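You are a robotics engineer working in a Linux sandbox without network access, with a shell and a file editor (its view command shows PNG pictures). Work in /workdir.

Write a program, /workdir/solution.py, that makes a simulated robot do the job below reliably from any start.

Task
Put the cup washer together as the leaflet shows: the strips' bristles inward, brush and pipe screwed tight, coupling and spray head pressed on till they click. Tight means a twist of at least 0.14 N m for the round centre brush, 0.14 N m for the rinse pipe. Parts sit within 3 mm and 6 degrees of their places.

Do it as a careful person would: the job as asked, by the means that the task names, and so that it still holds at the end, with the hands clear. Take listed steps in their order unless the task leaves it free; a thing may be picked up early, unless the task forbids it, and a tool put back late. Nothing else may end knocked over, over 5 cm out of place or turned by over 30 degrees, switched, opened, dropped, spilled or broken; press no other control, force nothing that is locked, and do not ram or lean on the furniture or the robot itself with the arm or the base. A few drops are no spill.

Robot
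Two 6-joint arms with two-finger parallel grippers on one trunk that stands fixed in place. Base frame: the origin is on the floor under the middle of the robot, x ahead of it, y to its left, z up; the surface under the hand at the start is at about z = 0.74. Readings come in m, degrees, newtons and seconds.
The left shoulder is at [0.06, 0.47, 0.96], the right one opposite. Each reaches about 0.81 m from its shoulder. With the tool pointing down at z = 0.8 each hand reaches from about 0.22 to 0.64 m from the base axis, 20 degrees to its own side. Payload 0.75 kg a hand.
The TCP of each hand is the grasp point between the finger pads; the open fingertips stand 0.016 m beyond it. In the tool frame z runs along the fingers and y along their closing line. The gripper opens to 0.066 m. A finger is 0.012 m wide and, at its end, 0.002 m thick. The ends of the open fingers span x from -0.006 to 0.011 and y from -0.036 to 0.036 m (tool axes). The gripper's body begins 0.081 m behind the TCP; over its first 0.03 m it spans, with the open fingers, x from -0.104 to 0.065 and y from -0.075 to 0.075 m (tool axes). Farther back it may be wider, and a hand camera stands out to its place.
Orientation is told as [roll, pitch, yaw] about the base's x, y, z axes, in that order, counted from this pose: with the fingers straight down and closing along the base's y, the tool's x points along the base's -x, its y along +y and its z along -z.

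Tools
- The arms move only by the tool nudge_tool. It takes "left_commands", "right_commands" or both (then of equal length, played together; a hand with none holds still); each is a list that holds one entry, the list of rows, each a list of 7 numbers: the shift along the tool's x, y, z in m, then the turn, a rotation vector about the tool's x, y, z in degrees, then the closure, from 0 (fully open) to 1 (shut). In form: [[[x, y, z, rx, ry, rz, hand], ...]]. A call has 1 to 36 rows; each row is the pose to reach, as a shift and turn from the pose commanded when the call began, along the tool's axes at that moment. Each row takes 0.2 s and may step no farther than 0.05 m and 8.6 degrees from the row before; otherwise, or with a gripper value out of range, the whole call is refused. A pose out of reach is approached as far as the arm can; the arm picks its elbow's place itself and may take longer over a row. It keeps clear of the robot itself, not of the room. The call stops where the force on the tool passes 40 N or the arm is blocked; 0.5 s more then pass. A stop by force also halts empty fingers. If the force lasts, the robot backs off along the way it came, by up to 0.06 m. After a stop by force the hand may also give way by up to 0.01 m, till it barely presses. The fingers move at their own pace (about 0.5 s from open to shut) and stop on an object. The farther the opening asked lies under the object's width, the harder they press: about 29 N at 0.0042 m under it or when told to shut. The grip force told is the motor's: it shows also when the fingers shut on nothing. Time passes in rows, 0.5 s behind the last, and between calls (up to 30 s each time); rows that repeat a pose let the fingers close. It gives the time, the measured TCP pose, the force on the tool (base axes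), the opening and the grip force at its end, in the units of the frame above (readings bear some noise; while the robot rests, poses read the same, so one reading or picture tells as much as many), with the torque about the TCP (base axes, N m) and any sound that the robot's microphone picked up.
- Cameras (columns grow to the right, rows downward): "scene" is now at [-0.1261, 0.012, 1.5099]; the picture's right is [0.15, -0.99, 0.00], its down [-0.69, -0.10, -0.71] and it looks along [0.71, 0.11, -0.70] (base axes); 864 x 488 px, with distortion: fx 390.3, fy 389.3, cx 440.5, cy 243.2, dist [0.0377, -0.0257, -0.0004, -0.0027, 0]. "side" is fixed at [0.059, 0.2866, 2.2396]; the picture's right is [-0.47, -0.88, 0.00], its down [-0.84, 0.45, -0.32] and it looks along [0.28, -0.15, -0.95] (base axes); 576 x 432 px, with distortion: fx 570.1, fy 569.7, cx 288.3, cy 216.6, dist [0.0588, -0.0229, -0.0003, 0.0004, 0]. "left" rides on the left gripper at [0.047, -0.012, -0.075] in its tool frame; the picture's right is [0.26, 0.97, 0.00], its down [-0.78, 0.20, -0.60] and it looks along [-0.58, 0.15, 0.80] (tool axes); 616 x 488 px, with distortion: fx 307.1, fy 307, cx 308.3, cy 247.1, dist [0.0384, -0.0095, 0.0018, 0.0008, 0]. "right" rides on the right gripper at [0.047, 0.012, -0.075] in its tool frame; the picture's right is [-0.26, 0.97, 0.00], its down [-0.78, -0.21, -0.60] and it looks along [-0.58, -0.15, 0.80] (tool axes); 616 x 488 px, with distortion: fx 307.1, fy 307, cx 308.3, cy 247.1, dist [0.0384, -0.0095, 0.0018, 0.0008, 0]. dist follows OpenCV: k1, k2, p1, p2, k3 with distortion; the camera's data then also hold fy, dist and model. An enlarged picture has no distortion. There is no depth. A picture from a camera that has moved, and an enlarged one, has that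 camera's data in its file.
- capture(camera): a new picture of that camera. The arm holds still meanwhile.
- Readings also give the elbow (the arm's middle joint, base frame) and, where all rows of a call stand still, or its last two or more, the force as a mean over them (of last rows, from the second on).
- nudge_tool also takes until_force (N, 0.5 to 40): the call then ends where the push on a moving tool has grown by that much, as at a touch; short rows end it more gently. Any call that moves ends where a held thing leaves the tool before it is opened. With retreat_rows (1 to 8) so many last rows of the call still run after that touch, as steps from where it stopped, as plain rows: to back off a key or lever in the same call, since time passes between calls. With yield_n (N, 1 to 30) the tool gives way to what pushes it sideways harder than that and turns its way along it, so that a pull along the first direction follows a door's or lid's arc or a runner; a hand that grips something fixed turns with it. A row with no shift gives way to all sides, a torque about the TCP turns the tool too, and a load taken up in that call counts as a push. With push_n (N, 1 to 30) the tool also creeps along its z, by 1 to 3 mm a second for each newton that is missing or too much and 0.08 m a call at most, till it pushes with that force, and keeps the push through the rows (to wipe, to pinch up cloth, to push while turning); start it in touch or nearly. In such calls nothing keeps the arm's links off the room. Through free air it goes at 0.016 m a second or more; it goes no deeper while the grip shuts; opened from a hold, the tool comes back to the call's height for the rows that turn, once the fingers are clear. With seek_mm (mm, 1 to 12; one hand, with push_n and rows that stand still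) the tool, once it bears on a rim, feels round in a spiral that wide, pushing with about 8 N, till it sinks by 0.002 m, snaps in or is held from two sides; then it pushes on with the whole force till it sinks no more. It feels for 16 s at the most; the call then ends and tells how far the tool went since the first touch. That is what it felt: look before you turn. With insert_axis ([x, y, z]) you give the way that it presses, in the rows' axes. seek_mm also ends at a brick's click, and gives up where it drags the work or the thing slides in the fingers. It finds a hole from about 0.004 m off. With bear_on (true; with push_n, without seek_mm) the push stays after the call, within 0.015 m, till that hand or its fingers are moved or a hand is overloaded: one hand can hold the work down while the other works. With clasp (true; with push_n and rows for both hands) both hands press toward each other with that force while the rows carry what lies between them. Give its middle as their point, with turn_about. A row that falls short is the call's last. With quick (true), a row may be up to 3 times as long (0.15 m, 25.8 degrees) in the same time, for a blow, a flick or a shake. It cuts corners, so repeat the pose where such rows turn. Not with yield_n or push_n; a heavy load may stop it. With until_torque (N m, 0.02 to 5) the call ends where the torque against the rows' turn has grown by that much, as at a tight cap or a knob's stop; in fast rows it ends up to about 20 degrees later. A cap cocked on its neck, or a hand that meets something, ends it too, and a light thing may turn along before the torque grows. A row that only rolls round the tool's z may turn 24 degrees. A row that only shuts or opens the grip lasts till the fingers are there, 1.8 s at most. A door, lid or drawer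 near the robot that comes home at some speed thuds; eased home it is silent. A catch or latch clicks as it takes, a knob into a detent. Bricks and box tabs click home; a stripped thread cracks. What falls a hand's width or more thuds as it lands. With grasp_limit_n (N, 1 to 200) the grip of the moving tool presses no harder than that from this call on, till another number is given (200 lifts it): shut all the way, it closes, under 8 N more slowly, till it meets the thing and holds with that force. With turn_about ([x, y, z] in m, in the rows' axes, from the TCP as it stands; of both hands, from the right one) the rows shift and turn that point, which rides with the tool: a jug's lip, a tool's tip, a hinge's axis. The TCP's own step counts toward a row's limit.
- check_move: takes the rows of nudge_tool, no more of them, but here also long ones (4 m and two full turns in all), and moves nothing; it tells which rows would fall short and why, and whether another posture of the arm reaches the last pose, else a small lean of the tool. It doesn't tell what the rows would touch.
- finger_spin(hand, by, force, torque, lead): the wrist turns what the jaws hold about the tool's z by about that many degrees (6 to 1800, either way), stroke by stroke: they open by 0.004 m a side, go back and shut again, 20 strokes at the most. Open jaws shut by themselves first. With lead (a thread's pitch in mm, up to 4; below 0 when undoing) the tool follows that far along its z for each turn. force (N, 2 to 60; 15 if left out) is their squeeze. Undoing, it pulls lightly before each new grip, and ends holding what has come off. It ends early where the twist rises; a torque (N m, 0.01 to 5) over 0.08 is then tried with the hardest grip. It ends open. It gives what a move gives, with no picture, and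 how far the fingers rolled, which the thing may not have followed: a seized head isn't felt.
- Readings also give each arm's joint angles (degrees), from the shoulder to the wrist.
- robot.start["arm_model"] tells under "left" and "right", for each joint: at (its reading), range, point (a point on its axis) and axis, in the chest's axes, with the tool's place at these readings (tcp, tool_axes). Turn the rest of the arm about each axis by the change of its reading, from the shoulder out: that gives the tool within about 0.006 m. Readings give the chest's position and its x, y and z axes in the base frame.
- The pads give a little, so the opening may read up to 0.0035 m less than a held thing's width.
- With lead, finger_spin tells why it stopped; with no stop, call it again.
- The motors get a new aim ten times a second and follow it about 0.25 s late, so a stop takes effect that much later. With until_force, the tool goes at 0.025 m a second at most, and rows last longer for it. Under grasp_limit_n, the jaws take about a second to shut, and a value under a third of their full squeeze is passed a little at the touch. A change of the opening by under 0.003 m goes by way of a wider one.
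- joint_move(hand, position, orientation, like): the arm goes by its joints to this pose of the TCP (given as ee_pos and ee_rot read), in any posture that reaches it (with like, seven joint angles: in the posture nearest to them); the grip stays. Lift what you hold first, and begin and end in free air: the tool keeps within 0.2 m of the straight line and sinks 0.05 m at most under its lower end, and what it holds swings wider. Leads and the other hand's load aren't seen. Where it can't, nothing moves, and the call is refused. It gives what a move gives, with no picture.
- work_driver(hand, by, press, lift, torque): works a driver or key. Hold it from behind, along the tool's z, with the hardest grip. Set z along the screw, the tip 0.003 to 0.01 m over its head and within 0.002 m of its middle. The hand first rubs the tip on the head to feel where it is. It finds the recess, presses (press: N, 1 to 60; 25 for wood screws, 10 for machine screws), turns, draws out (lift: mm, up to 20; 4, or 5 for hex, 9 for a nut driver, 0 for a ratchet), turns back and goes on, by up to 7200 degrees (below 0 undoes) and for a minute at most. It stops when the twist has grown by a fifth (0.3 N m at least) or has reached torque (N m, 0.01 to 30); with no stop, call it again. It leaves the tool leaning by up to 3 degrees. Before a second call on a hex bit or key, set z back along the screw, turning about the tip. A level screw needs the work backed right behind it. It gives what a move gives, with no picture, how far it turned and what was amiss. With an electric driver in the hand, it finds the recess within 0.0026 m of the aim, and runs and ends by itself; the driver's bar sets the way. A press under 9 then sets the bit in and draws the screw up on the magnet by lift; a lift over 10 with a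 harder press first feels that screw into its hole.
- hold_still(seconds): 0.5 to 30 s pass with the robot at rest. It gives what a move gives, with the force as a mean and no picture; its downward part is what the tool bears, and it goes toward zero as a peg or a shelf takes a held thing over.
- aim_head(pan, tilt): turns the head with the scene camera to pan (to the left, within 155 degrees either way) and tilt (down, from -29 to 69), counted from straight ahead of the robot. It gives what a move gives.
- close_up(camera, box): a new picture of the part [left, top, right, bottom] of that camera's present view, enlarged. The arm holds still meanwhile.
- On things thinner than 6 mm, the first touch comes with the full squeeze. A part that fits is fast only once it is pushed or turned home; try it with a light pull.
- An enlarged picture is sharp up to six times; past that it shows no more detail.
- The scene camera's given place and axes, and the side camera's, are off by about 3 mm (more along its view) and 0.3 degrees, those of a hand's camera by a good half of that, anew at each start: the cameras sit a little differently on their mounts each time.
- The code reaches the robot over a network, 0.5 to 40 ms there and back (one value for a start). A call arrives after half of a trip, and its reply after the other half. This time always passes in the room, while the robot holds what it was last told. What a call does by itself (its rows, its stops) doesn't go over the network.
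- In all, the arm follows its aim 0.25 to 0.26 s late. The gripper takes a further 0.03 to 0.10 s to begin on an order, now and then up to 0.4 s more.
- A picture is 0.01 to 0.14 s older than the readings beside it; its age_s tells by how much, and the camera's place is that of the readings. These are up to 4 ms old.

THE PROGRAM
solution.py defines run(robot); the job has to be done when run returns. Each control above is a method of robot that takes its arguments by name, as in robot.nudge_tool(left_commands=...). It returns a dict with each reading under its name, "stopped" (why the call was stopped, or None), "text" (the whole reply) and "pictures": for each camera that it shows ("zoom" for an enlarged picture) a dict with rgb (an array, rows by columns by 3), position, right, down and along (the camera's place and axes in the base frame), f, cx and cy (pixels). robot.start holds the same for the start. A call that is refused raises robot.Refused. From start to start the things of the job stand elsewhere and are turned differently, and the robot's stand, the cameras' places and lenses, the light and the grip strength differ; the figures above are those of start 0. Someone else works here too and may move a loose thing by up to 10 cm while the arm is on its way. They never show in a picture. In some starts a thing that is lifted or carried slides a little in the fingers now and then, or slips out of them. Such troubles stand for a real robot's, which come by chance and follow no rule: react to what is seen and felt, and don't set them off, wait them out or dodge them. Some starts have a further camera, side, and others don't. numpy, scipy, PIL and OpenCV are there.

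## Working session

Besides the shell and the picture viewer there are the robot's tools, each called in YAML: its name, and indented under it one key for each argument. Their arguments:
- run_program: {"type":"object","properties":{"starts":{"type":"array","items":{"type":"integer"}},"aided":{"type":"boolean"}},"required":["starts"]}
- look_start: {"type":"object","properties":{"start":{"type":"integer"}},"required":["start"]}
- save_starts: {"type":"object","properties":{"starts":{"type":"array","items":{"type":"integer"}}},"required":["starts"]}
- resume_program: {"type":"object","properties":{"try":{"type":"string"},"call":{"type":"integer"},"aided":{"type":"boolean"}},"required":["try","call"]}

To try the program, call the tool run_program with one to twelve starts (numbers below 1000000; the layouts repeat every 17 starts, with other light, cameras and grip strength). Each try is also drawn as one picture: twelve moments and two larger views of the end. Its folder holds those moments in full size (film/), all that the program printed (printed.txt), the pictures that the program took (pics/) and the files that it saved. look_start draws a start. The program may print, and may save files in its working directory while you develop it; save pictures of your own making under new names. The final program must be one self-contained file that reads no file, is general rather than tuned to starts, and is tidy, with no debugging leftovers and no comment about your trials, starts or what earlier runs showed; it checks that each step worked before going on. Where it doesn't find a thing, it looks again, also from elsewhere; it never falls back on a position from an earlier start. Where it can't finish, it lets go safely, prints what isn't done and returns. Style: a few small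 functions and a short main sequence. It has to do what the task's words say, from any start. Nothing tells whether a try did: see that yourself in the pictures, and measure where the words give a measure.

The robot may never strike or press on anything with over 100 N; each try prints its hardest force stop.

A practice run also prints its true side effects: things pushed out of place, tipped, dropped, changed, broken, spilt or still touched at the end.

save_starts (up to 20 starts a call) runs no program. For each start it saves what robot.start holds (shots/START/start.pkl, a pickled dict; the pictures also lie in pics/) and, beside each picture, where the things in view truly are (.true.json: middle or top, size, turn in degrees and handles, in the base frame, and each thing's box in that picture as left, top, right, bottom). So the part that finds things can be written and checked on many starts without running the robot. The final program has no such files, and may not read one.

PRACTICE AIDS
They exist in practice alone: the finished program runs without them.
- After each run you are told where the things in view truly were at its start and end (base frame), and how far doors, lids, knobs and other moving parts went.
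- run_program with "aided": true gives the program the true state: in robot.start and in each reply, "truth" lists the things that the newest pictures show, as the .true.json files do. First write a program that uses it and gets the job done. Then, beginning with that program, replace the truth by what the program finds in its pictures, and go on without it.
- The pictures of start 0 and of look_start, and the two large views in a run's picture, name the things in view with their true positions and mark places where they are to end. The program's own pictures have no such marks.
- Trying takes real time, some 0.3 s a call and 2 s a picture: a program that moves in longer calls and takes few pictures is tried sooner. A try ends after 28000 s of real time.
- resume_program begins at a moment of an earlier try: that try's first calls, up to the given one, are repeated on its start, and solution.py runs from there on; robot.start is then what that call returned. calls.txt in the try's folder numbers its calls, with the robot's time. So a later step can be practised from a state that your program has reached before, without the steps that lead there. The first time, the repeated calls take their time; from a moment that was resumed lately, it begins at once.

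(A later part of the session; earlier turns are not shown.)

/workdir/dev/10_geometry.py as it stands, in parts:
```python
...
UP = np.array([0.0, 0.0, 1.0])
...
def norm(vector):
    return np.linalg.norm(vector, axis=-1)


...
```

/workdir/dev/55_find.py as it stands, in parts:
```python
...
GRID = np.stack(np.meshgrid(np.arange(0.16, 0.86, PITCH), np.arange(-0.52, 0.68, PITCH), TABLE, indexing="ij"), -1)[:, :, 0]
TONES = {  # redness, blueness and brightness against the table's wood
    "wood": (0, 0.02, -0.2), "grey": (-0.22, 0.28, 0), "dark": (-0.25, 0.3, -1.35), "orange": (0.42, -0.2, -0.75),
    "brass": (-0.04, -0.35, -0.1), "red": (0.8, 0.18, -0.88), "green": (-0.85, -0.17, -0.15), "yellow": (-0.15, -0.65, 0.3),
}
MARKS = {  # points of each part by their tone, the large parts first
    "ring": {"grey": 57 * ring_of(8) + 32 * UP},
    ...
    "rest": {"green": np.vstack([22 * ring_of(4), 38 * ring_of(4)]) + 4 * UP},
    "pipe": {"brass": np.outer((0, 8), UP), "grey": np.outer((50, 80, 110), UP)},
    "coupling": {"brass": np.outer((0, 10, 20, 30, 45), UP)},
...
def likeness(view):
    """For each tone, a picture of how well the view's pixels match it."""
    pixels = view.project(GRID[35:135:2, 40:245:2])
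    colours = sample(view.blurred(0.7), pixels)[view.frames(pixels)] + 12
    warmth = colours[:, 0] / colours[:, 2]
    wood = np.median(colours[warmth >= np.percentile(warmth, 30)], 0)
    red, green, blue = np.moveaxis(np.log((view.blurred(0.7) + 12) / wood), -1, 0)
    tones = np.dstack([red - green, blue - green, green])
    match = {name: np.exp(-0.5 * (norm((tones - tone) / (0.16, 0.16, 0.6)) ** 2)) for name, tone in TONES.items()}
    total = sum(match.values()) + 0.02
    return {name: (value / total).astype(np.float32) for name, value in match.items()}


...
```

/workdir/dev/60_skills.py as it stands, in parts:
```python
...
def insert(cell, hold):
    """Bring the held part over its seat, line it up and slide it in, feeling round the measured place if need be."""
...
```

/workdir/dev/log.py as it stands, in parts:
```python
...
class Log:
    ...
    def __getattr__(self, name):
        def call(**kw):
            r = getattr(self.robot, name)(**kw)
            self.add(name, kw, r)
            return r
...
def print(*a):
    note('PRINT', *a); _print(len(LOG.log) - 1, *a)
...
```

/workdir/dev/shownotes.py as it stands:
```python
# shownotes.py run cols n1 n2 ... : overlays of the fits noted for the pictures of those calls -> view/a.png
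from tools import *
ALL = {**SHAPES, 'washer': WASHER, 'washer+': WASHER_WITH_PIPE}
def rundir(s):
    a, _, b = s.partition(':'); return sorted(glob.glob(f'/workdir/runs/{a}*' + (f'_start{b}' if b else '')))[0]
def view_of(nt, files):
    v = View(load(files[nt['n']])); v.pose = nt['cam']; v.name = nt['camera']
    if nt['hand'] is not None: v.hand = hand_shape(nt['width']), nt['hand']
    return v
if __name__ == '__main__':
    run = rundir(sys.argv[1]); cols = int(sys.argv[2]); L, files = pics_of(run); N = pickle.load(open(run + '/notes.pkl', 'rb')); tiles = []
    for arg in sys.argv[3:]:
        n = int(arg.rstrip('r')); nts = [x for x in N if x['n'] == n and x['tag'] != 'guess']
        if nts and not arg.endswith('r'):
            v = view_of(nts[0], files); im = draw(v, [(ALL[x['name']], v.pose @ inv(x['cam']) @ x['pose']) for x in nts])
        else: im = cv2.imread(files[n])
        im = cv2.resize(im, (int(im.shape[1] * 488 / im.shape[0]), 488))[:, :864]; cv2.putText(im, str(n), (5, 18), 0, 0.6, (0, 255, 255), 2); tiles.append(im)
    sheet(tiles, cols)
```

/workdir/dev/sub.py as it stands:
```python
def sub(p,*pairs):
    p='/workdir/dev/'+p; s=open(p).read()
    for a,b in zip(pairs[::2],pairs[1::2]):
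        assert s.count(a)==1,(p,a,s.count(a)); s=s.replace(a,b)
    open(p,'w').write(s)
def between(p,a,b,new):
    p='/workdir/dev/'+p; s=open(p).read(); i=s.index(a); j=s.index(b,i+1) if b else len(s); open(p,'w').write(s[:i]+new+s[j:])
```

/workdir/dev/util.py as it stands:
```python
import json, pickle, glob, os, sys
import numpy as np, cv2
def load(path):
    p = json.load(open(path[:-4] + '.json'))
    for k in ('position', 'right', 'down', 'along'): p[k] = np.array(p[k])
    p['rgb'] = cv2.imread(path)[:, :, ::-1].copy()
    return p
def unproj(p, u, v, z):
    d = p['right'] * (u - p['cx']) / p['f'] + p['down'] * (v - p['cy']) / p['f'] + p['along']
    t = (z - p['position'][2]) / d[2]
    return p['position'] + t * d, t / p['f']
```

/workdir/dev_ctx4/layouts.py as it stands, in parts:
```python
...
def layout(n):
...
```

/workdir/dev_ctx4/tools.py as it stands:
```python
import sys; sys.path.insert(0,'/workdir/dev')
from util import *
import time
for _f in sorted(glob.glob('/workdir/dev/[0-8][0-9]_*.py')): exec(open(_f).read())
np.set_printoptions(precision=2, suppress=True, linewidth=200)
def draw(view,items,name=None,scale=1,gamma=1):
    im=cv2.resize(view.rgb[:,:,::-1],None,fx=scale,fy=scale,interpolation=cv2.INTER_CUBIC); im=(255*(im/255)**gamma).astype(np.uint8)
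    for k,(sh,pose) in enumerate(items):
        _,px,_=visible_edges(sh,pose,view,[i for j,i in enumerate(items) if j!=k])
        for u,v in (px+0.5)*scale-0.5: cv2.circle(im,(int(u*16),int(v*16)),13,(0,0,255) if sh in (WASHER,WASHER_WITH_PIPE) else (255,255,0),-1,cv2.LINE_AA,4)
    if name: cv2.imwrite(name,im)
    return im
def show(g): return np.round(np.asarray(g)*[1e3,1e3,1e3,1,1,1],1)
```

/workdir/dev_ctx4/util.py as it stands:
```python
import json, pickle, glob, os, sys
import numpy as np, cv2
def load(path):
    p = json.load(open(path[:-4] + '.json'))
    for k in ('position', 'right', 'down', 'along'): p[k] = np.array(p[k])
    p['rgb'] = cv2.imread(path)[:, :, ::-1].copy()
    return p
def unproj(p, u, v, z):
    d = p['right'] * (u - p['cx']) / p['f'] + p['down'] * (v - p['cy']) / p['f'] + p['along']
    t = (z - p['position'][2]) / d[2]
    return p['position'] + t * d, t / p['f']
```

```bash
cd /workdir && cat dev/t_survey.py dev/tools.py dev/sub.py dev/mock.py dev/x_smoke.py dev/d.sh; ls runs | tail -20
```

```text
# t_survey.py RUN:START ... : re-run the first survey on the logged tiles; prints errors, draws room
from shownotes import *
import tools
def resurvey(spec, verbose=True):
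    run = rundir(spec); L, files = pics_of(run); N = pickle.load(open(run + '/notes.pkl', 'rb'))
    ns = sorted({x['n'] for x in N if x['tag'] == 'guess'})[:2]; start = int(run.split('start')[-1])
    cell = Cell(Stub(start % 17)); cell.rig.state = L[ns[0]][2]['rig']; views = []
    for n in ns:
        v = view_of([x for x in N if x['n'] == n][0], files); views.append((v, likeness(v)))
    things = {(t['name'], tuple(t['centre'])): t for l in L[:ns[1] + 1] for t in l[2].get('truth') or []}.values(); G = []
    tools.note = lambda tag, *a: G.append(a); out = []
    for name in MARKS:
        for part in [p for p in cell.parts if p.name == name]:
            G.clear(); place_found(part, detect(cell, part, views, False)); T = tposes(things, name)
            err = lambda pose: min([norm((pose - t)[:2, 3]) * 1e3 for t in T], default=999)
            good = [g for g in G if err(g[2]) < 15]; bad = [g for g in G if err(g[2]) >= 15]; key = lambda g: g[-1]
            f = lambda gs: '-' if not gs else '%.2f(%.2f,%.2f)' % (lambda g: (g[-1], g[3], g[5]))(max(gs, key=key))
            out.append(f"{name[:3]} {'NONE' if part.pose is None else 'ok' if err(part.pose) < 15 else 'WRONG%.2f,%.2f' % tuple(part.pose[:2, 3])} {f(good)}/{f(bad)}")
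    cell.room = measure_room(cell, views)
    if verbose: print(spec, '|'.join(out))
    return cell, views
if __name__ == '__main__':
    tiles = []
    for spec in sys.argv[1:]:
        cell, views = resurvey(spec)
        top = np.zeros((*GRID.shape[:2], 3), np.uint8); fine = cv2.resize(GRID, None, fx=2.8, fy=2.8); top = np.zeros((*fine.shape[:2], 3), np.uint8)
        for v, m in views:
            px = v.project(fine); top[v.frames(px)] = sample(v.rgb, px)[v.frames(px)]
        top[cv2.resize(cell.room, fine.shape[1::-1], interpolation=cv2.INTER_NEAREST) == 0, 1] += 70
        tiles.append(np.ascontiguousarray(top[::-1, ::-1, ::-1]))
    sheet(tiles, 2)
import sys; sys.path.insert(0,'/workdir/dev')
from util import *
import time
def note(*a): pass
for _f in sorted(glob.glob('/workdir/dev/[0-9][0-9]_*.py')): exec(compile(open(_f).read(), _f, 'exec'))
np.set_printoptions(precision=2, suppress=True, linewidth=200)
def draw(view,items,name=None,scale=1,gamma=1):
    im=cv2.resize(view.rgb[:,:,::-1],None,fx=scale,fy=scale,interpolation=cv2.INTER_CUBIC); im=(255*(im/255)**gamma).astype(np.uint8)
    for k,(sh,pose) in enumerate(items):
        _,px,_=visible_edges(sh,pose,view,[i for j,i in enumerate(items) if j!=k])
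        for u,v in (px+0.5)*scale-0.5: cv2.circle(im,(int(u*16),int(v*16)),13,(0,0,255) if sh in (WASHER,WASHER_WITH_PIPE) else (255,255,0),-1,cv2.LINE_AA,4)
    if name: cv2.imwrite(name,im)
    return im
def show(g): return np.round(np.asarray(g)*[1e3,1e3,1e3,1,1,1],1)
from layouts import layout
TRUE = {'cage': 'tablet cage', 'sieve': 'sieve', 'coupling': 'coupling', 'brush': 'centre brush', 'strip': 'brush strip', 'ring': 'pot ring', 'pipe': 'rinse pipe', 'sleeve': 'valve sleeve', 'rest': 'cup rest', 'head': 'spray head'}
def tposes(things, name):
    ts = [t for t in things if TRUE[name] in t['name'] and 'holder' not in t['name']]
    return [shift(*t['centre'][:2], t['foot_top_z'][0]) @ turn(z=t['yaw'] - 90 * (name == 'strip')) @ shift(x=-0.009 * (name == 'strip')) for t in ts]
def twasher(things):
    W = [t for t in things if 'cup washer' in t['name']][0]; return shift(*W['centre'][:2], TABLE) @ turn(z=W['yaw'])
def undist(p):
    K = np.array([[p['f'], 0, p['cx']], [0, p.get('fy', p['f']), p['cy']], [0, 0, 1]]); K2 = K.copy(); K2[1, 1] = p['f']
    return dict(p, rgb=cv2.undistort(p['rgb'], K, np.array(p['dist']), None, K2)) if p.get('dist') else p
class Stub:
    def __init__(self, n): self.start = pickle.load(open(f'/workdir/shots/{n}/start.pkl', 'rb'))
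def pics_of(run):
    L=pickle.load(open(run+'/log.pkl','rb')); files=sorted(glob.glob(run+'/pics/*_zoom.png'), key=lambda f: int(f.split('/')[-1].split('_')[0])); calls=[n for n,l in enumerate(L) if l[0]=='close_up']
    off=len(files)-len(calls)
    return L,dict(zip(calls,files[off:]))
def sheet(tiles, cols, name='view/a.png', width=1700):
    w=max(t.shape[1] for t in tiles); h=max(t.shape[0] for t in tiles); tiles=[np.pad(t,((0,h-t.shape[0]),(0,w-t.shape[1]),(0,0))) for t in tiles]; tiles+=[tiles[0]*0]*(-len(tiles)%cols)
    M=np.vstack([np.hstack(tiles[i:i+cols]) for i in range(0,len(tiles),cols)]); s=min(1,width/M.shape[1]); cv2.imwrite(name,cv2.resize(M,None,fx=s,fy=s,interpolation=cv2.INTER_AREA))
def sub(p,*pairs):
    p='/workdir/dev/'+p; s=open(p).read()
    for a,b in zip(pairs[::2],pairs[1::2]):
        assert s.count(a)==1,(p,a,s.count(a)); s=s.replace(a,b)
    open(p,'w').write(s)
def between(p,a,b,new):
    p='/workdir/dev/'+p; s=open(p).read(); i=s.index(a); j=s.index(b,i+1) if b else len(s); open(p,'w').write(s[:i]+new+s[j:])
# planning test on the true layouts: motions and vision are replaced
from tools import *
import tools
def room_for(n, cell, things):
    x, y = GRID[..., 0], GRID[..., 1]; front = 0.35 if n == 10 else 0.23
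    bare = ((x > front) & (x < front + 0.52) & (y < 0.55) & (y > -0.36)).astype(np.uint8)
    S = [p.pose for p in cell.parts if p.name == 'strip']; mid = np.mean([p[:3, 3] for p in S], 0); b, p = [q.pose[:3, 3] for q in cell.parts if q.name in ('brush', 'pipe')]
    for shape, pose in [(Shape().box((-32, -103, 0), (32, 103, 34)), shift(*mid[:2], TABLE) @ turn(z=bearing(S[0][:3, 0])) @ shift(x=0.003)), (Shape().box((-82, -35, 0), (88, 35, 16)), shift(*(b + p)[:2] / 2, TABLE) @ turn(z=bearing(b - p)))] + [q.stand for q in cell.parts if q.stand]:
        bare[shape.distance(apply(inv(pose), GRID + MM * UP)) < 0] = 0
    return PITCH * cv2.distanceTransform(bare, cv2.DIST_L2, 5)
HID = {5: ('cage', 0.66, 0.19)}
def play(n, seed=0):
    rng = np.random.default_rng(seed); things = layout(n); cell = Cell(Stub(n)); cell.rig.place_washer(twasher(things)); log = []
    for name in MARKS:
        for part, pose in zip([p for p in cell.parts if p.name == name], tposes(things, name)): place_found(part, pose)
    cell.room = room_for(n, cell, things); st = {'x': 0}
    def note(tag, *a):
        if tag == 'hold': log.append(f'{a[0][:3]}{a[1][0].upper()}{a[2]}')
        if tag == 'aside': log.append(f'[{a[0]}>{a[2][0]:.2f},{a[2][1]:.2f}]')
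        if tag == 'nut': log.append('nut' if a[0] else 'NONUT')
    def pick(cell, hold): hold.part.pose = None
    def set_down(hold, pose): hold.part.pose = pose
    def take(cell, hold, limit=0): st['hold'] = hold; st['tilt'] = np.degrees(np.arccos(-hold.grasp[2, 2])); hold.grasp = inv(hold.part.pose) @ hold.arm.pose
    def drag(arm, motion):
        h = st['hold']; g = gap(h.part.pose, motion @ h.part.pose); st['tow'] = h.part.pose[:3, 3]; h.grasp = inv(motion @ h.part.pose) @ arm.pose
        log.append(f'<{h.part.name}{arm.side[0].upper()}{st['tilt']:.0f} {norm(g[:3]) * 100:.0f}cm {g[5]:.0f}d>')
    def find_washer(cell):
        if 'tow' in st: cell.rig.place_washer(twist(rng.normal(size=6) * (0.003, 0.003, 0, 0, 0, 3), st.pop('tow')) @ cell.rig.washer)
    no = lambda *a, **k: None
    def screw(cell, part): hold_upright(cell, part)
    for arm in cell.arms.values(): arm.line = arm.reset = no
    vars(tools).update(note=note, pick=pick, set_down=set_down, take=take, drag=drag, find_washer=find_washer, screw=screw, let_go=no, park=no, park_both=no, insert=no, press_home=lambda h: True, inspect=lambda *a: True)
    t0 = time.time()
    for part in cell.parts:
        if part.pose is None and part.name != 'strip': log.append(f'({part.name} unknown)'); part.seated = part.done = True; continue
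        try: mount(cell, part)
        except Trouble as e: log.append(f'FAIL({e})'); part.seated = part.done = True
    W = cell.rig.washer; pot = apply(W, (-0.066, 0, 0))
    print(n, f'{time.time() - t0:.0f}s pot {pot[0]:.2f},{pot[1]:.2f} yaw {bearing(W[:3, 0]):.0f}:', ' '.join(log), flush=True)
if __name__ == '__main__':
    for n in sys.argv[1:]: play(int(n))
def experiment(robot):
    cell = Cell(robot)
    persist(cell, set_up) and persist(cell, mount, cell.parts[0])
#!/bin/bash
# d.sh run start from to [extra grep -v pattern]
awk -v a=$3 -v b=$4 '$1>=a && $1<=b' /workdir/runs/$1*_start$2/detail.txt | grep -v "${5:- lock }" | cut -c1-150
017_start33
018_start38
019_start52
019_start53
019_start58
019_start60
019_start66
020_start43
021_start102
021_start104
021_start107
021_start108
021_start109
021_start110
021_start112
021_start113
021_start114
021_start115
021_start117
021_start118
```

```bash
cd /workdir && export OMP_NUM_THREADS=1 OPENBLAS_NUM_THREADS=1 && cp -r dev /tmp/dev_ctx8_backup 2>/dev/null; python3 - <<'E'
import sys; sys.path.insert(0,'dev')
from sub import *
sub('log.py', "            r = getattr(self.robot, name)(**kw)\n", "            if self.t > globals().get('LIMIT', 2300): raise SystemError('time limit of the practice log')\n            r = getattr(self.robot, name)(**kw)\n")
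between('55_find.py', 'TONES = {', 'MARKS = {', '''TONES = {  # the shades of each tone: redness, blueness and brightness against the table's wood
    "wood": [(0, 0.02, -0.2)], "grey": [(-0.22, 0.28, 0)], "dark": [(-0.25, 0.3, -1.35)], "red": [(0.8, 0.18, -0.88)],
    "orange": [(0.45, -0.24, -0.76)], "green": [(-0.85, -0.17, -0.15)], "yellow": [(-0.02, -0.98, 0), (-0.14, -0.7, 0.28)],
    "brass": [(-0.04, -0.35, -0.1), (0, -0.5, -0.15), (0.22, -0.68, -0.36), (0.18, -0.42, -0.6)],
}
''')
sub('55_find.py', '''"pipe": {"brass": np.outer((0, 8), UP), "grey": np.outer((50, 80, 110), UP)},''', '''"pipe": {"brass": np.outer((0, 4, 8), UP)},''',
'''    match = {name: np.exp(-0.5 * (norm((tones - tone) / (0.16, 0.16, 0.6)) ** 2)) for name, tone in TONES.items()}
''', '''    match = {name: np.exp(-0.5 * np.min([norm((tones - shade) / (0.16, 0.16, 0.6)) for shade in shades], 0) ** 2)
             for name, shades in TONES.items()}
''')
E
(python3 dev/t_survey.py 021:102 021:104 021:107 021:108 021:109 021:110 > /tmp/a.txt &  python3 dev/t_survey.py 021:112 021:113 021:114 021:115 021:117 021:118 > /tmp/b.txt; wait); cat /tmp/a.txt /tmp/b.txt
```

```text
021:102 rin ok 1.22(0.92,0.80)/0.70(0.40,0.62)|bru ok 1.03(0.73,0.95)/0.71(0.54,0.32)|str ok 1.05(0.75,0.70)/0.83(0.61,0.43)|str ok 1.05(0.75,0.71)/0.91(0.62,0.58)|str ok 1.09(0.79,0.74)/0.91(0.62,0.58)|str ok 1.02(0.72,0.68)/0.91(0.62,0.58)|res ok 1.08(0.78,0.97)/0.47(0.23,0.48)|pip ok 1.08(0.78,0.65)/0.77(0.47,0.77)|cou ok 1.02(0.72,0.87)/0.81(0.51,0.64)|cag ok 1.15(0.85,0.88)/0.64(0.47,0.34)|hea ok 0.97(0.81,0.32)/0.83(0.53,0.69)|sie ok 1.01(0.71,0.62)/0.66(0.36,0.73)|sle ok 1.21(0.91,0.77)/0.67(0.37,0.62)
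021:104 rin ok 1.24(0.94,0.80)/0.69(0.39,0.65)|bru ok 1.06(0.76,0.95)/0.74(0.48,0.52)|str ok 1.11(0.81,0.64)/0.74(0.65,0.17)|str ok 1.12(0.82,0.63)/0.74(0.65,0.17)|str ok 1.07(0.77,0.65)/0.75(0.58,0.34)|str ok 1.05(0.75,0.61)/0.75(0.58,0.34)|res ok 1.08(0.78,0.96)/0.49(0.35,0.27)|pip ok 1.11(0.81,0.78)/0.74(0.45,0.57)|cou ok 1.06(0.76,0.60)/0.79(0.50,0.59)|cag ok 1.12(0.82,0.64)/0.71(0.66,0.30)|hea ok 1.13(0.83,0.63)/0.90(0.60,0.76)|sie ok 1.00(0.70,0.60)/0.64(0.34,0.64)|sle ok 1.17(0.87,0.65)/0.65(0.35,0.80)
021:107 rin ok 1.23(0.93,0.81)/0.69(0.40,0.58)|bru ok 1.07(0.77,0.95)/0.71(0.45,0.53)|str ok 1.09(0.79,0.75)/0.72(0.60,0.23)|str ok 1.09(0.79,0.74)/0.72(0.60,0.23)|str ok 1.06(0.76,0.68)/0.75(0.55,0.40)|str ok 1.04(0.74,0.71)/0.75(0.55,0.40)|res ok 1.06(0.76,0.97)/0.49(0.26,0.48)|pip ok 1.06(0.76,0.66)/0.77(0.47,0.68)|cou ok 1.05(0.75,0.78)/0.75(0.49,0.52)|cag NONE 0.63(0.72,0.17)/0.68(0.39,0.57)|hea ok 1.03(0.83,0.40)/0.81(0.51,0.79)|sie ok 1.07(0.77,0.63)/0.69(0.39,0.62)|sle ok 1.21(0.91,0.65)/0.71(0.49,0.45)
021:108 rin ok 1.22(0.92,0.80)/0.70(0.40,0.80)|bru ok 1.05(0.75,0.95)/0.76(0.49,0.54)|str ok 1.04(0.74,0.80)/0.69(0.60,0.18)|str ok 1.00(0.70,0.74)/0.69(0.60,0.18)|str ok 0.99(0.69,0.70)/0.69(0.60,0.18)|str ok 0.98(0.68,0.70)/0.69(0.60,0.18)|res ok 1.06(0.76,0.95)/0.48(0.26,0.45)|pip ok 1.08(0.78,0.68)/0.74(0.44,0.81)|cou ok 1.10(0.80,0.77)/0.70(0.43,0.53)|cag ok 1.09(0.79,0.85)/0.59(0.32,0.54)|hea ok 1.12(0.82,0.73)/0.90(0.60,0.81)|sie ok 1.01(0.71,0.67)/0.61(0.31,0.68)|sle ok 1.17(0.87,0.71)/0.80(0.52,0.55)
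021:109 rin ok 1.23(0.93,0.79)/0.70(0.40,0.70)|bru ok 1.05(0.75,0.95)/0.75(0.50,0.50)|str ok 1.07(0.77,0.68)/0.88(0.58,0.60)|str ok 1.07(0.77,0.67)/0.91(0.61,0.65)|str ok 0.99(0.73,0.51)/0.91(0.61,0.65)|str WRONG0.65,0.23 0.89(0.65,0.49)/0.91(0.61,0.65)|res ok 1.05(0.75,0.98)/0.45(0.35,0.21)|pip ok 1.08(0.78,0.66)/0.68(0.38,0.71)|cou ok 1.08(0.78,0.69)/0.77(0.47,0.68)|cag ok 1.16(0.86,0.90)/0.63(0.46,0.34)|hea ok 1.05(0.75,0.81)/0.86(0.56,0.76)|sie ok 1.02(0.72,0.66)/0.64(0.34,0.63)|sle ok 1.22(0.92,0.67)/0.65(0.35,0.81)
021:110 rin ok 1.24(0.94,0.85)/0.72(0.42,0.61)|bru ok 1.04(0.74,0.95)/0.71(0.48,0.46)|str ok 1.09(0.79,0.72)/0.58(0.50,0.17)|str ok 1.09(0.79,0.75)/0.71(0.49,0.45)|str ok 1.09(0.79,0.73)/0.72(0.51,0.43)|str ok 1.07(0.77,0.76)/0.72(0.51,0.43)|res ok 1.09(0.79,0.97)/0.46(0.28,0.36)|pip ok 1.10(0.80,0.61)/0.63(0.33,0.75)|cou ok 1.03(0.75,0.55)/0.75(0.47,0.56)|cag ok 1.18(0.88,0.86)/0.71(0.50,0.44)|hea ok 1.01(0.85,0.32)/0.82(0.52,0.75)|sie NONE -/0.64(0.34,0.62)|sle ok 1.18(0.88,0.68)/0.72(0.42,0.63)
021:112 rin ok 1.23(0.93,0.81)/0.67(0.37,0.66)|bru ok 1.08(0.78,0.95)/0.68(0.53,0.30)|str ok 1.07(0.77,0.72)/0.76(0.59,0.34)|str ok 1.05(0.75,0.70)/0.75(0.48,0.53)|str ok 1.05(0.75,0.71)/0.75(0.48,0.53)|str ok 1.04(0.74,0.70)/0.75(0.48,0.53)|res ok 1.07(0.77,0.97)/0.41(0.29,0.24)|pip ok 1.06(0.76,0.69)/0.71(0.41,0.60)|cou ok 1.04(0.74,0.77)/0.76(0.50,0.52)|cag ok 1.17(0.87,0.92)/0.70(0.49,0.43)|hea ok 1.11(0.81,0.83)/0.86(0.56,0.75)|sie ok 0.97(0.71,0.53)/0.60(0.30,0.59)|sle ok 1.20(0.90,0.70)/0.61(0.32,0.66)
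021:113 rin ok 1.22(0.92,0.84)/0.70(0.40,0.62)|bru ok 1.03(0.73,0.94)/0.69(0.50,0.39)|str ok 1.04(0.74,0.68)/0.71(0.55,0.33)|str ok 1.03(0.73,0.78)/0.71(0.55,0.33)|str ok 1.00(0.70,0.83)/0.79(0.51,0.56)|str ok 1.06(0.76,0.78)/0.76(0.51,0.49)|res ok 1.07(0.77,0.97)/0.46(0.23,0.47)|pip ok 1.11(0.81,0.73)/0.68(0.41,0.55)|cou ok 1.05(0.75,0.67)/0.78(0.48,0.64)|cag ok 1.11(0.81,0.89)/0.57(0.45,0.25)|hea ok 1.13(0.83,0.82)/0.89(0.59,0.77)|sie ok 1.10(0.80,0.60)/0.56(0.26,0.65)|sle ok 1.17(0.87,0.71)/0.75(0.45,0.64)
021:114 rin ok 1.23(0.93,0.83)/0.67(0.37,0.61)|bru ok 1.03(0.73,0.95)/0.73(0.46,0.54)|str ok 1.05(0.75,0.78)/0.81(0.59,0.44)|str ok 1.05(0.75,0.79)/0.81(0.59,0.44)|str ok 1.03(0.73,0.78)/0.81(0.59,0.44)|str ok 1.00(0.70,0.70)/0.81(0.59,0.44)|res ok 1.05(0.75,0.97)/0.43(0.19,0.48)|pip ok 1.09(0.79,0.70)/0.70(0.47,0.45)|cou ok 0.91(0.69,0.45)/0.78(0.48,0.69)|cag ok 1.12(0.82,0.89)/0.53(0.45,0.16)|hea ok 1.07(0.77,0.82)/0.83(0.53,0.78)|sie ok 0.99(0.69,0.66)/0.77(0.47,0.60)|sle ok 1.09(0.79,0.71)/0.73(0.43,0.63)
021:115 rin ok 1.23(0.93,0.85)/0.73(0.43,0.61)|bru ok 1.06(0.76,0.96)/0.69(0.53,0.32)|str ok 1.08(0.78,0.69)/0.69(0.46,0.44)|str ok 1.09(0.79,0.70)/0.73(0.60,0.25)|str ok 1.08(0.78,0.70)/0.73(0.60,0.25)|str ok 1.09(0.79,0.74)/0.73(0.60,0.25)|res ok 1.04(0.74,0.96)/0.50(0.28,0.43)|pip ok 1.08(0.78,0.75)/0.67(0.37,0.75)|cou ok 1.04(0.74,0.63)/0.75(0.51,0.49)|cag ok 1.14(0.84,0.77)/0.62(0.32,0.65)|hea ok 1.11(0.84,0.55)/0.89(0.59,0.79)|sie ok 0.98(0.68,0.59)/0.66(0.36,0.74)|sle ok 1.19(0.89,0.72)/0.72(0.42,0.66)
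021:117 rin ok 1.23(0.93,0.83)/0.72(0.42,0.61)|bru ok 1.09(0.79,0.95)/0.77(0.50,0.54)|str ok 1.03(0.73,0.73)/0.67(0.59,0.17)|str ok 1.03(0.73,0.84)/0.76(0.49,0.54)|str ok 1.02(0.72,0.69)/0.85(0.59,0.52)|str ok 1.02(0.72,0.78)/0.68(0.51,0.34)|res ok 1.07(0.77,0.97)/0.48(0.27,0.41)|pip ok 1.09(0.79,0.68)/0.76(0.46,0.80)|cou ok 1.06(0.76,0.81)/0.71(0.46,0.49)|cag ok 1.12(0.82,0.89)/0.58(0.36,0.44)|hea ok 1.13(0.83,0.73)/0.90(0.60,0.81)|sie ok 0.97(0.67,0.64)/0.64(0.34,0.65)|sle ok 1.21(0.91,0.67)/0.73(0.44,0.59)
021:118 rin ok 1.21(0.91,0.81)/0.69(0.39,0.61)|bru ok 1.09(0.79,0.83)/0.73(0.46,0.54)|str ok 1.06(0.76,0.81)/0.89(0.59,0.61)|str ok 1.04(0.74,0.81)/0.77(0.47,0.59)|str ok 1.00(0.70,0.69)/0.71(0.50,0.41)|str ok 0.99(0.69,0.78)/0.71(0.50,0.41)|res ok 1.07(0.77,0.96)/0.47(0.22,0.49)|pip ok 1.11(0.81,0.71)/0.72(0.42,0.76)|cou ok 1.08(0.78,0.75)/0.77(0.47,0.60)|cag NONE -/0.64(0.45,0.37)|hea ok 1.15(0.85,0.71)/0.81(0.51,0.79)|sie ok 1.02(0.72,0.74)/0.67(0.37,0.69)|sle ok 1.22(0.92,0.78)/0.72(0.42,0.67)
```

```bash
cd /workdir && for d in runs/01[789]_* runs/02*; do [ -f $d/detail.txt ] && awk -v d=$d '/ took /{p=$4" "$5" "$2; n++} /left the tool|HEARD heard: thud/{print d, n, p, "|", $0}' $d/detail.txt | cut -c1-170; done; for d in runs/019* runs/02*; do echo -n "$(basename $d):$(grep -c ' hold \| aside ' $d/detail.txt) "; done
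```

```text
runs/019_start52 10 left strip t625 | 366 t658 HEARD heard: thud, thud
runs/019_start66 1 left coupling t58 | 26 t70 HEARD heard: thud
runs/019_start66 1 left coupling t58 | 27 t71 STOPPED stopped in row 1 (left hand): the held thing left the tool; the commanded pose is now the measured one
runs/019_start66 1 left coupling t58 | 27 t71 PRINT Trouble: stopped in row 1 (left hand): the held thing left the tool; the commanded pose is now the measured one
runs/021_start102 3 left coupling t176 | 98 t180 STOPPED stopped in row 4 (left hand): the held thing left the tool; the commanded pose is now the measured one
runs/021_start102 3 left coupling t176 | 98 t180 PRINT Trouble: stopped in row 4 (left hand): the held thing left the tool; the commanded pose is now the measured one
runs/021_start112 8 right coupling t405 | 223 t412 STOPPED stopped in row 6 (right hand): the held thing left the tool; the commanded pose is now the measured one
runs/021_start113 2 left sieve t178 | 94 t183 STOPPED stopped in row 11 (left hand): the held thing left the tool; the commanded pose is now the measured one
runs/021_start113 2 left sieve t178 | 94 t183 HEARD heard: thud
runs/021_start113 2 left sieve t178 | 94 t183 PRINT Trouble: stopped in row 11 (left hand): the held thing left the tool; the commanded pose is now the measured one
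runs/021_start113 7 right head t413 | 221 t418 STOPPED stopped in row 12 (right hand): the held thing left the tool; the commanded pose is now the measured one
runs/021_start113 7 right head t413 | 221 t418 HEARD heard: thud
runs/021_start113 7 right head t413 | 221 t418 PRINT Trouble: stopped in row 12 (right hand): the held thing left the tool; the commanded pose is now the measured one
runs/021_start117 1 right cage t95 | 39 t107 STOPPED stopped in row 2 (right hand): the held thing left the tool; the commanded pose is now the measured one
runs/021_start117 1 right cage t95 | 39 t107 PRINT Trouble: stopped in row 2 (right hand): the held thing left the tool; the commanded pose is now the measured one
runs/021_start117 15 left ring t968 | 547 t978 STOPPED stopped in row 25 (left hand): the held thing left the tool; the commanded pose is now the measured one
runs/021_start117 15 left ring t968 | 547 t978 HEARD heard: thud
runs/021_start117 15 left ring t968 | 547 t978 PRINT Trouble: stopped in row 25 (left hand): the held thing left the tool; the commanded pose is now the measured one
019_start52:13 019_start53:9 019_start58:8 019_start60:15 019_start66:8 020_start43:3 021_start102:4 021_start104:15 021_start107:16 021_start108:16 021_start109:14 021_start110:16 021_start112:15 021_start113:23 021_start114:15 021_start115:15 021_start117:16 021_start118:14 
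```

```bash
cd /workdir && export OMP_NUM_THREADS=1 OPENBLAS_NUM_THREADS=1 && python3 - <<'E'
import sys; sys.path.insert(0,'dev')
from tools import *
for n in (7,2):
    for t in layout(n): print(n, t['name'], np.round(t['centre'],3), np.round(t['size'],3) if 'size' in t else '', round(t.get('yaw',0)))
E
cat dev/track.py; dev/d.sh 021 104 0 9999 | grep -n "STEP\|PRINT\|plan\|towed\|aside" | cut -c1-130 | tail -40
```

```text
7 blue cup washer [ 0.49 -0.01  0.82] [0.3  0.16 0.15] 166
7 brush strip [0.58 0.38 0.83] [0.02 0.02 0.14] -71
7 brush strip [0.59 0.33 0.83] [0.02 0.02 0.14] -71
7 brush strip [0.61 0.28 0.83] [0.02 0.02 0.14] -71
7 brush strip [0.63 0.23 0.83] [0.02 0.02 0.14] -71
7 grey pot ring [0.44 0.27 0.76] [0.14 0.14 0.03] 59
7 drain sieve [0.28 0.06 0.75] [0.03 0.03 0.03] -152
7 orange tablet cage [ 0.54 -0.17  0.76] [0.02 0.02 0.04] -38
7 white valve sleeve [ 0.44 -0.18  0.75] [0.02 0.02 0.03] 177
7 green cup rest [ 0.36 -0.31  0.75] [0.09 0.09 0.02] -169
7 round centre brush [ 0.65 -0.2   0.83] [0.06 0.06 0.15] 73
7 brass hose coupling [ 0.27 -0.2   0.77] [0.03 0.03 0.06] -9
7 rinse pipe [ 0.63 -0.29  0.82] [0.03 0.03 0.12] 73
7 yellow spray head [ 0.52 -0.29  0.75] [0.02 0.02 0.02] -97
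7 steel collar [0.59 0.69 0.76] [0.02 0.02 0.01] 90
7 white bearing ring [0.59 0.74 0.77] [0.02 0.02 0.01] 90
2 blue cup washer [0.53 0.02 0.82] [0.3  0.16 0.15] 88
2 brush strip [0.47 0.4  0.83] [0.02 0.02 0.14] -93
2 brush strip [0.47 0.35 0.83] [0.02 0.02 0.14] -93
2 brush strip [0.47 0.29 0.83] [0.02 0.02 0.14] -93
2 brush strip [0.47 0.24 0.83] [0.02 0.02 0.14] -93
2 grey pot ring [0.34 0.28 0.76] [0.14 0.14 0.03] -1
2 drain sieve [ 0.38 -0.18  0.75] [0.03 0.03 0.03] 44
2 orange tablet cage [0.28 0.06 0.76] [0.02 0.02 0.04] 110
2 white valve sleeve [ 0.61 -0.41  0.75] [0.02 0.02 0.03] -6
2 green cup rest [ 0.39 -0.29  0.75] [0.09 0.09 0.02] -112
2 round centre brush [ 0.63 -0.23  0.83] [0.06 0.06 0.15] 110
2 brass hose coupling [0.4  0.16 0.77] [0.03 0.03 0.06] -101
2 rinse pipe [ 0.66 -0.31  0.82] [0.03 0.03 0.12] 110
2 yellow spray head [ 0.4  -0.04  0.75] [0.02 0.02 0.02] 142
2 brush strip holder [0.48 0.32 0.76] [0.21 0.06 0.03] -93
# track.py RUN:START [name] : calls at which things truly moved
from shownotes import *
for spec in [a for a in sys.argv[1:] if ':' in a]:
    L = pickle.load(open(rundir(spec) + '/log.pkl', 'rb')); want = [a for a in sys.argv[1:] if ':' not in a]; last = {}
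    for n, l in enumerate(L):
        for t in l[2].get('truth') or []:
            if 'centre' not in t or 'strip' in t['name'] and 'holder' not in t['name'] or want and not any(w in t['name'] for w in want): continue
            c = np.array(t['centre']); old = last.get(t['name'])
            if old is not None and norm(c - old[1]) > 0.0025: print(spec, t['name'], old[0], '->', n, (1e3 * old[1]).round(), (1e3 * (c - old[1])).round(), t.get('size'))
            last[t['name']] = n, c
23:74 t183 aside coupling left [0.568 0.26]
32:95 t231 plan 1.26 ['boss', 'nipple'] 10 []
40:116 t270 towed [-7.9 -5.3 -0 0 0 0.6]
64:156 t337 STEP sieve
87:200 t406 STEP coupling
104:230 t470 STEP brush
133:306 t643 STEP strip
134:306 t643 plan 1.08 ['boss', 'coupling'] 11 ['ring']
135:306 t643 aside ring left [0.592 0.5]
143:329 t694 plan 0.91 ['boss', 'coupling'] 11 []
150:347 t728 towed [0.7 -2.1 -0 0 0 -3.1]
151:347 t728 plan 0.75 ['coupling'] 6 []
160:366 t769 towed [0.4 -5.2 -0 0 0 -0.9]
194:413 t833 STEP strip
222:461 t912 STEP strip
251:503 t974 STEP strip
284:551 t1042 STEP ring
303:583 t1097 STEP pipe
304:583 t1097 plan 0.32 ['coupling', 'boss'] 9 []
312:604 t1138 towed [-7.9 -2.5 -0 0 0 -0.4]
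313:604 t1138 plan 0.12 ['coupling'] 3 []
317:623 t1176 towed [-7.7 1.5 -0 0 0 -0]
349:711 t1374 STEP sleeve
374:758 t1455 STEP rest
375:758 t1455 PRINT Trouble: no hand can bring the rest to its seat
376:767 t1465 STEP rest
377:767 t1465 PRINT Trouble: no hand can bring the rest to its seat
378:776 t1476 STEP rest
379:776 t1476 PRINT Trouble: no hand can bring the rest to its seat
380:785 t1487 STEP rest
381:785 t1487 PRINT Trouble: no hand can bring the rest to its seat
382:794 t1499 STEP rest
383:794 t1499 PRINT Trouble: no hand can bring the rest to its seat
384:803 t1510 STEP rest
385:803 t1510 PRINT Trouble: no hand can bring the rest to its seat
386:812 t1521 STEP rest
387:812 t1521 PRINT Trouble: no hand can bring the rest to its seat
388:821 t1532 STEP rest
389:821 t1532 PRINT Trouble: no hand can bring the rest to its seat
390:827 t1544 PRINT Not done: rest, head
```

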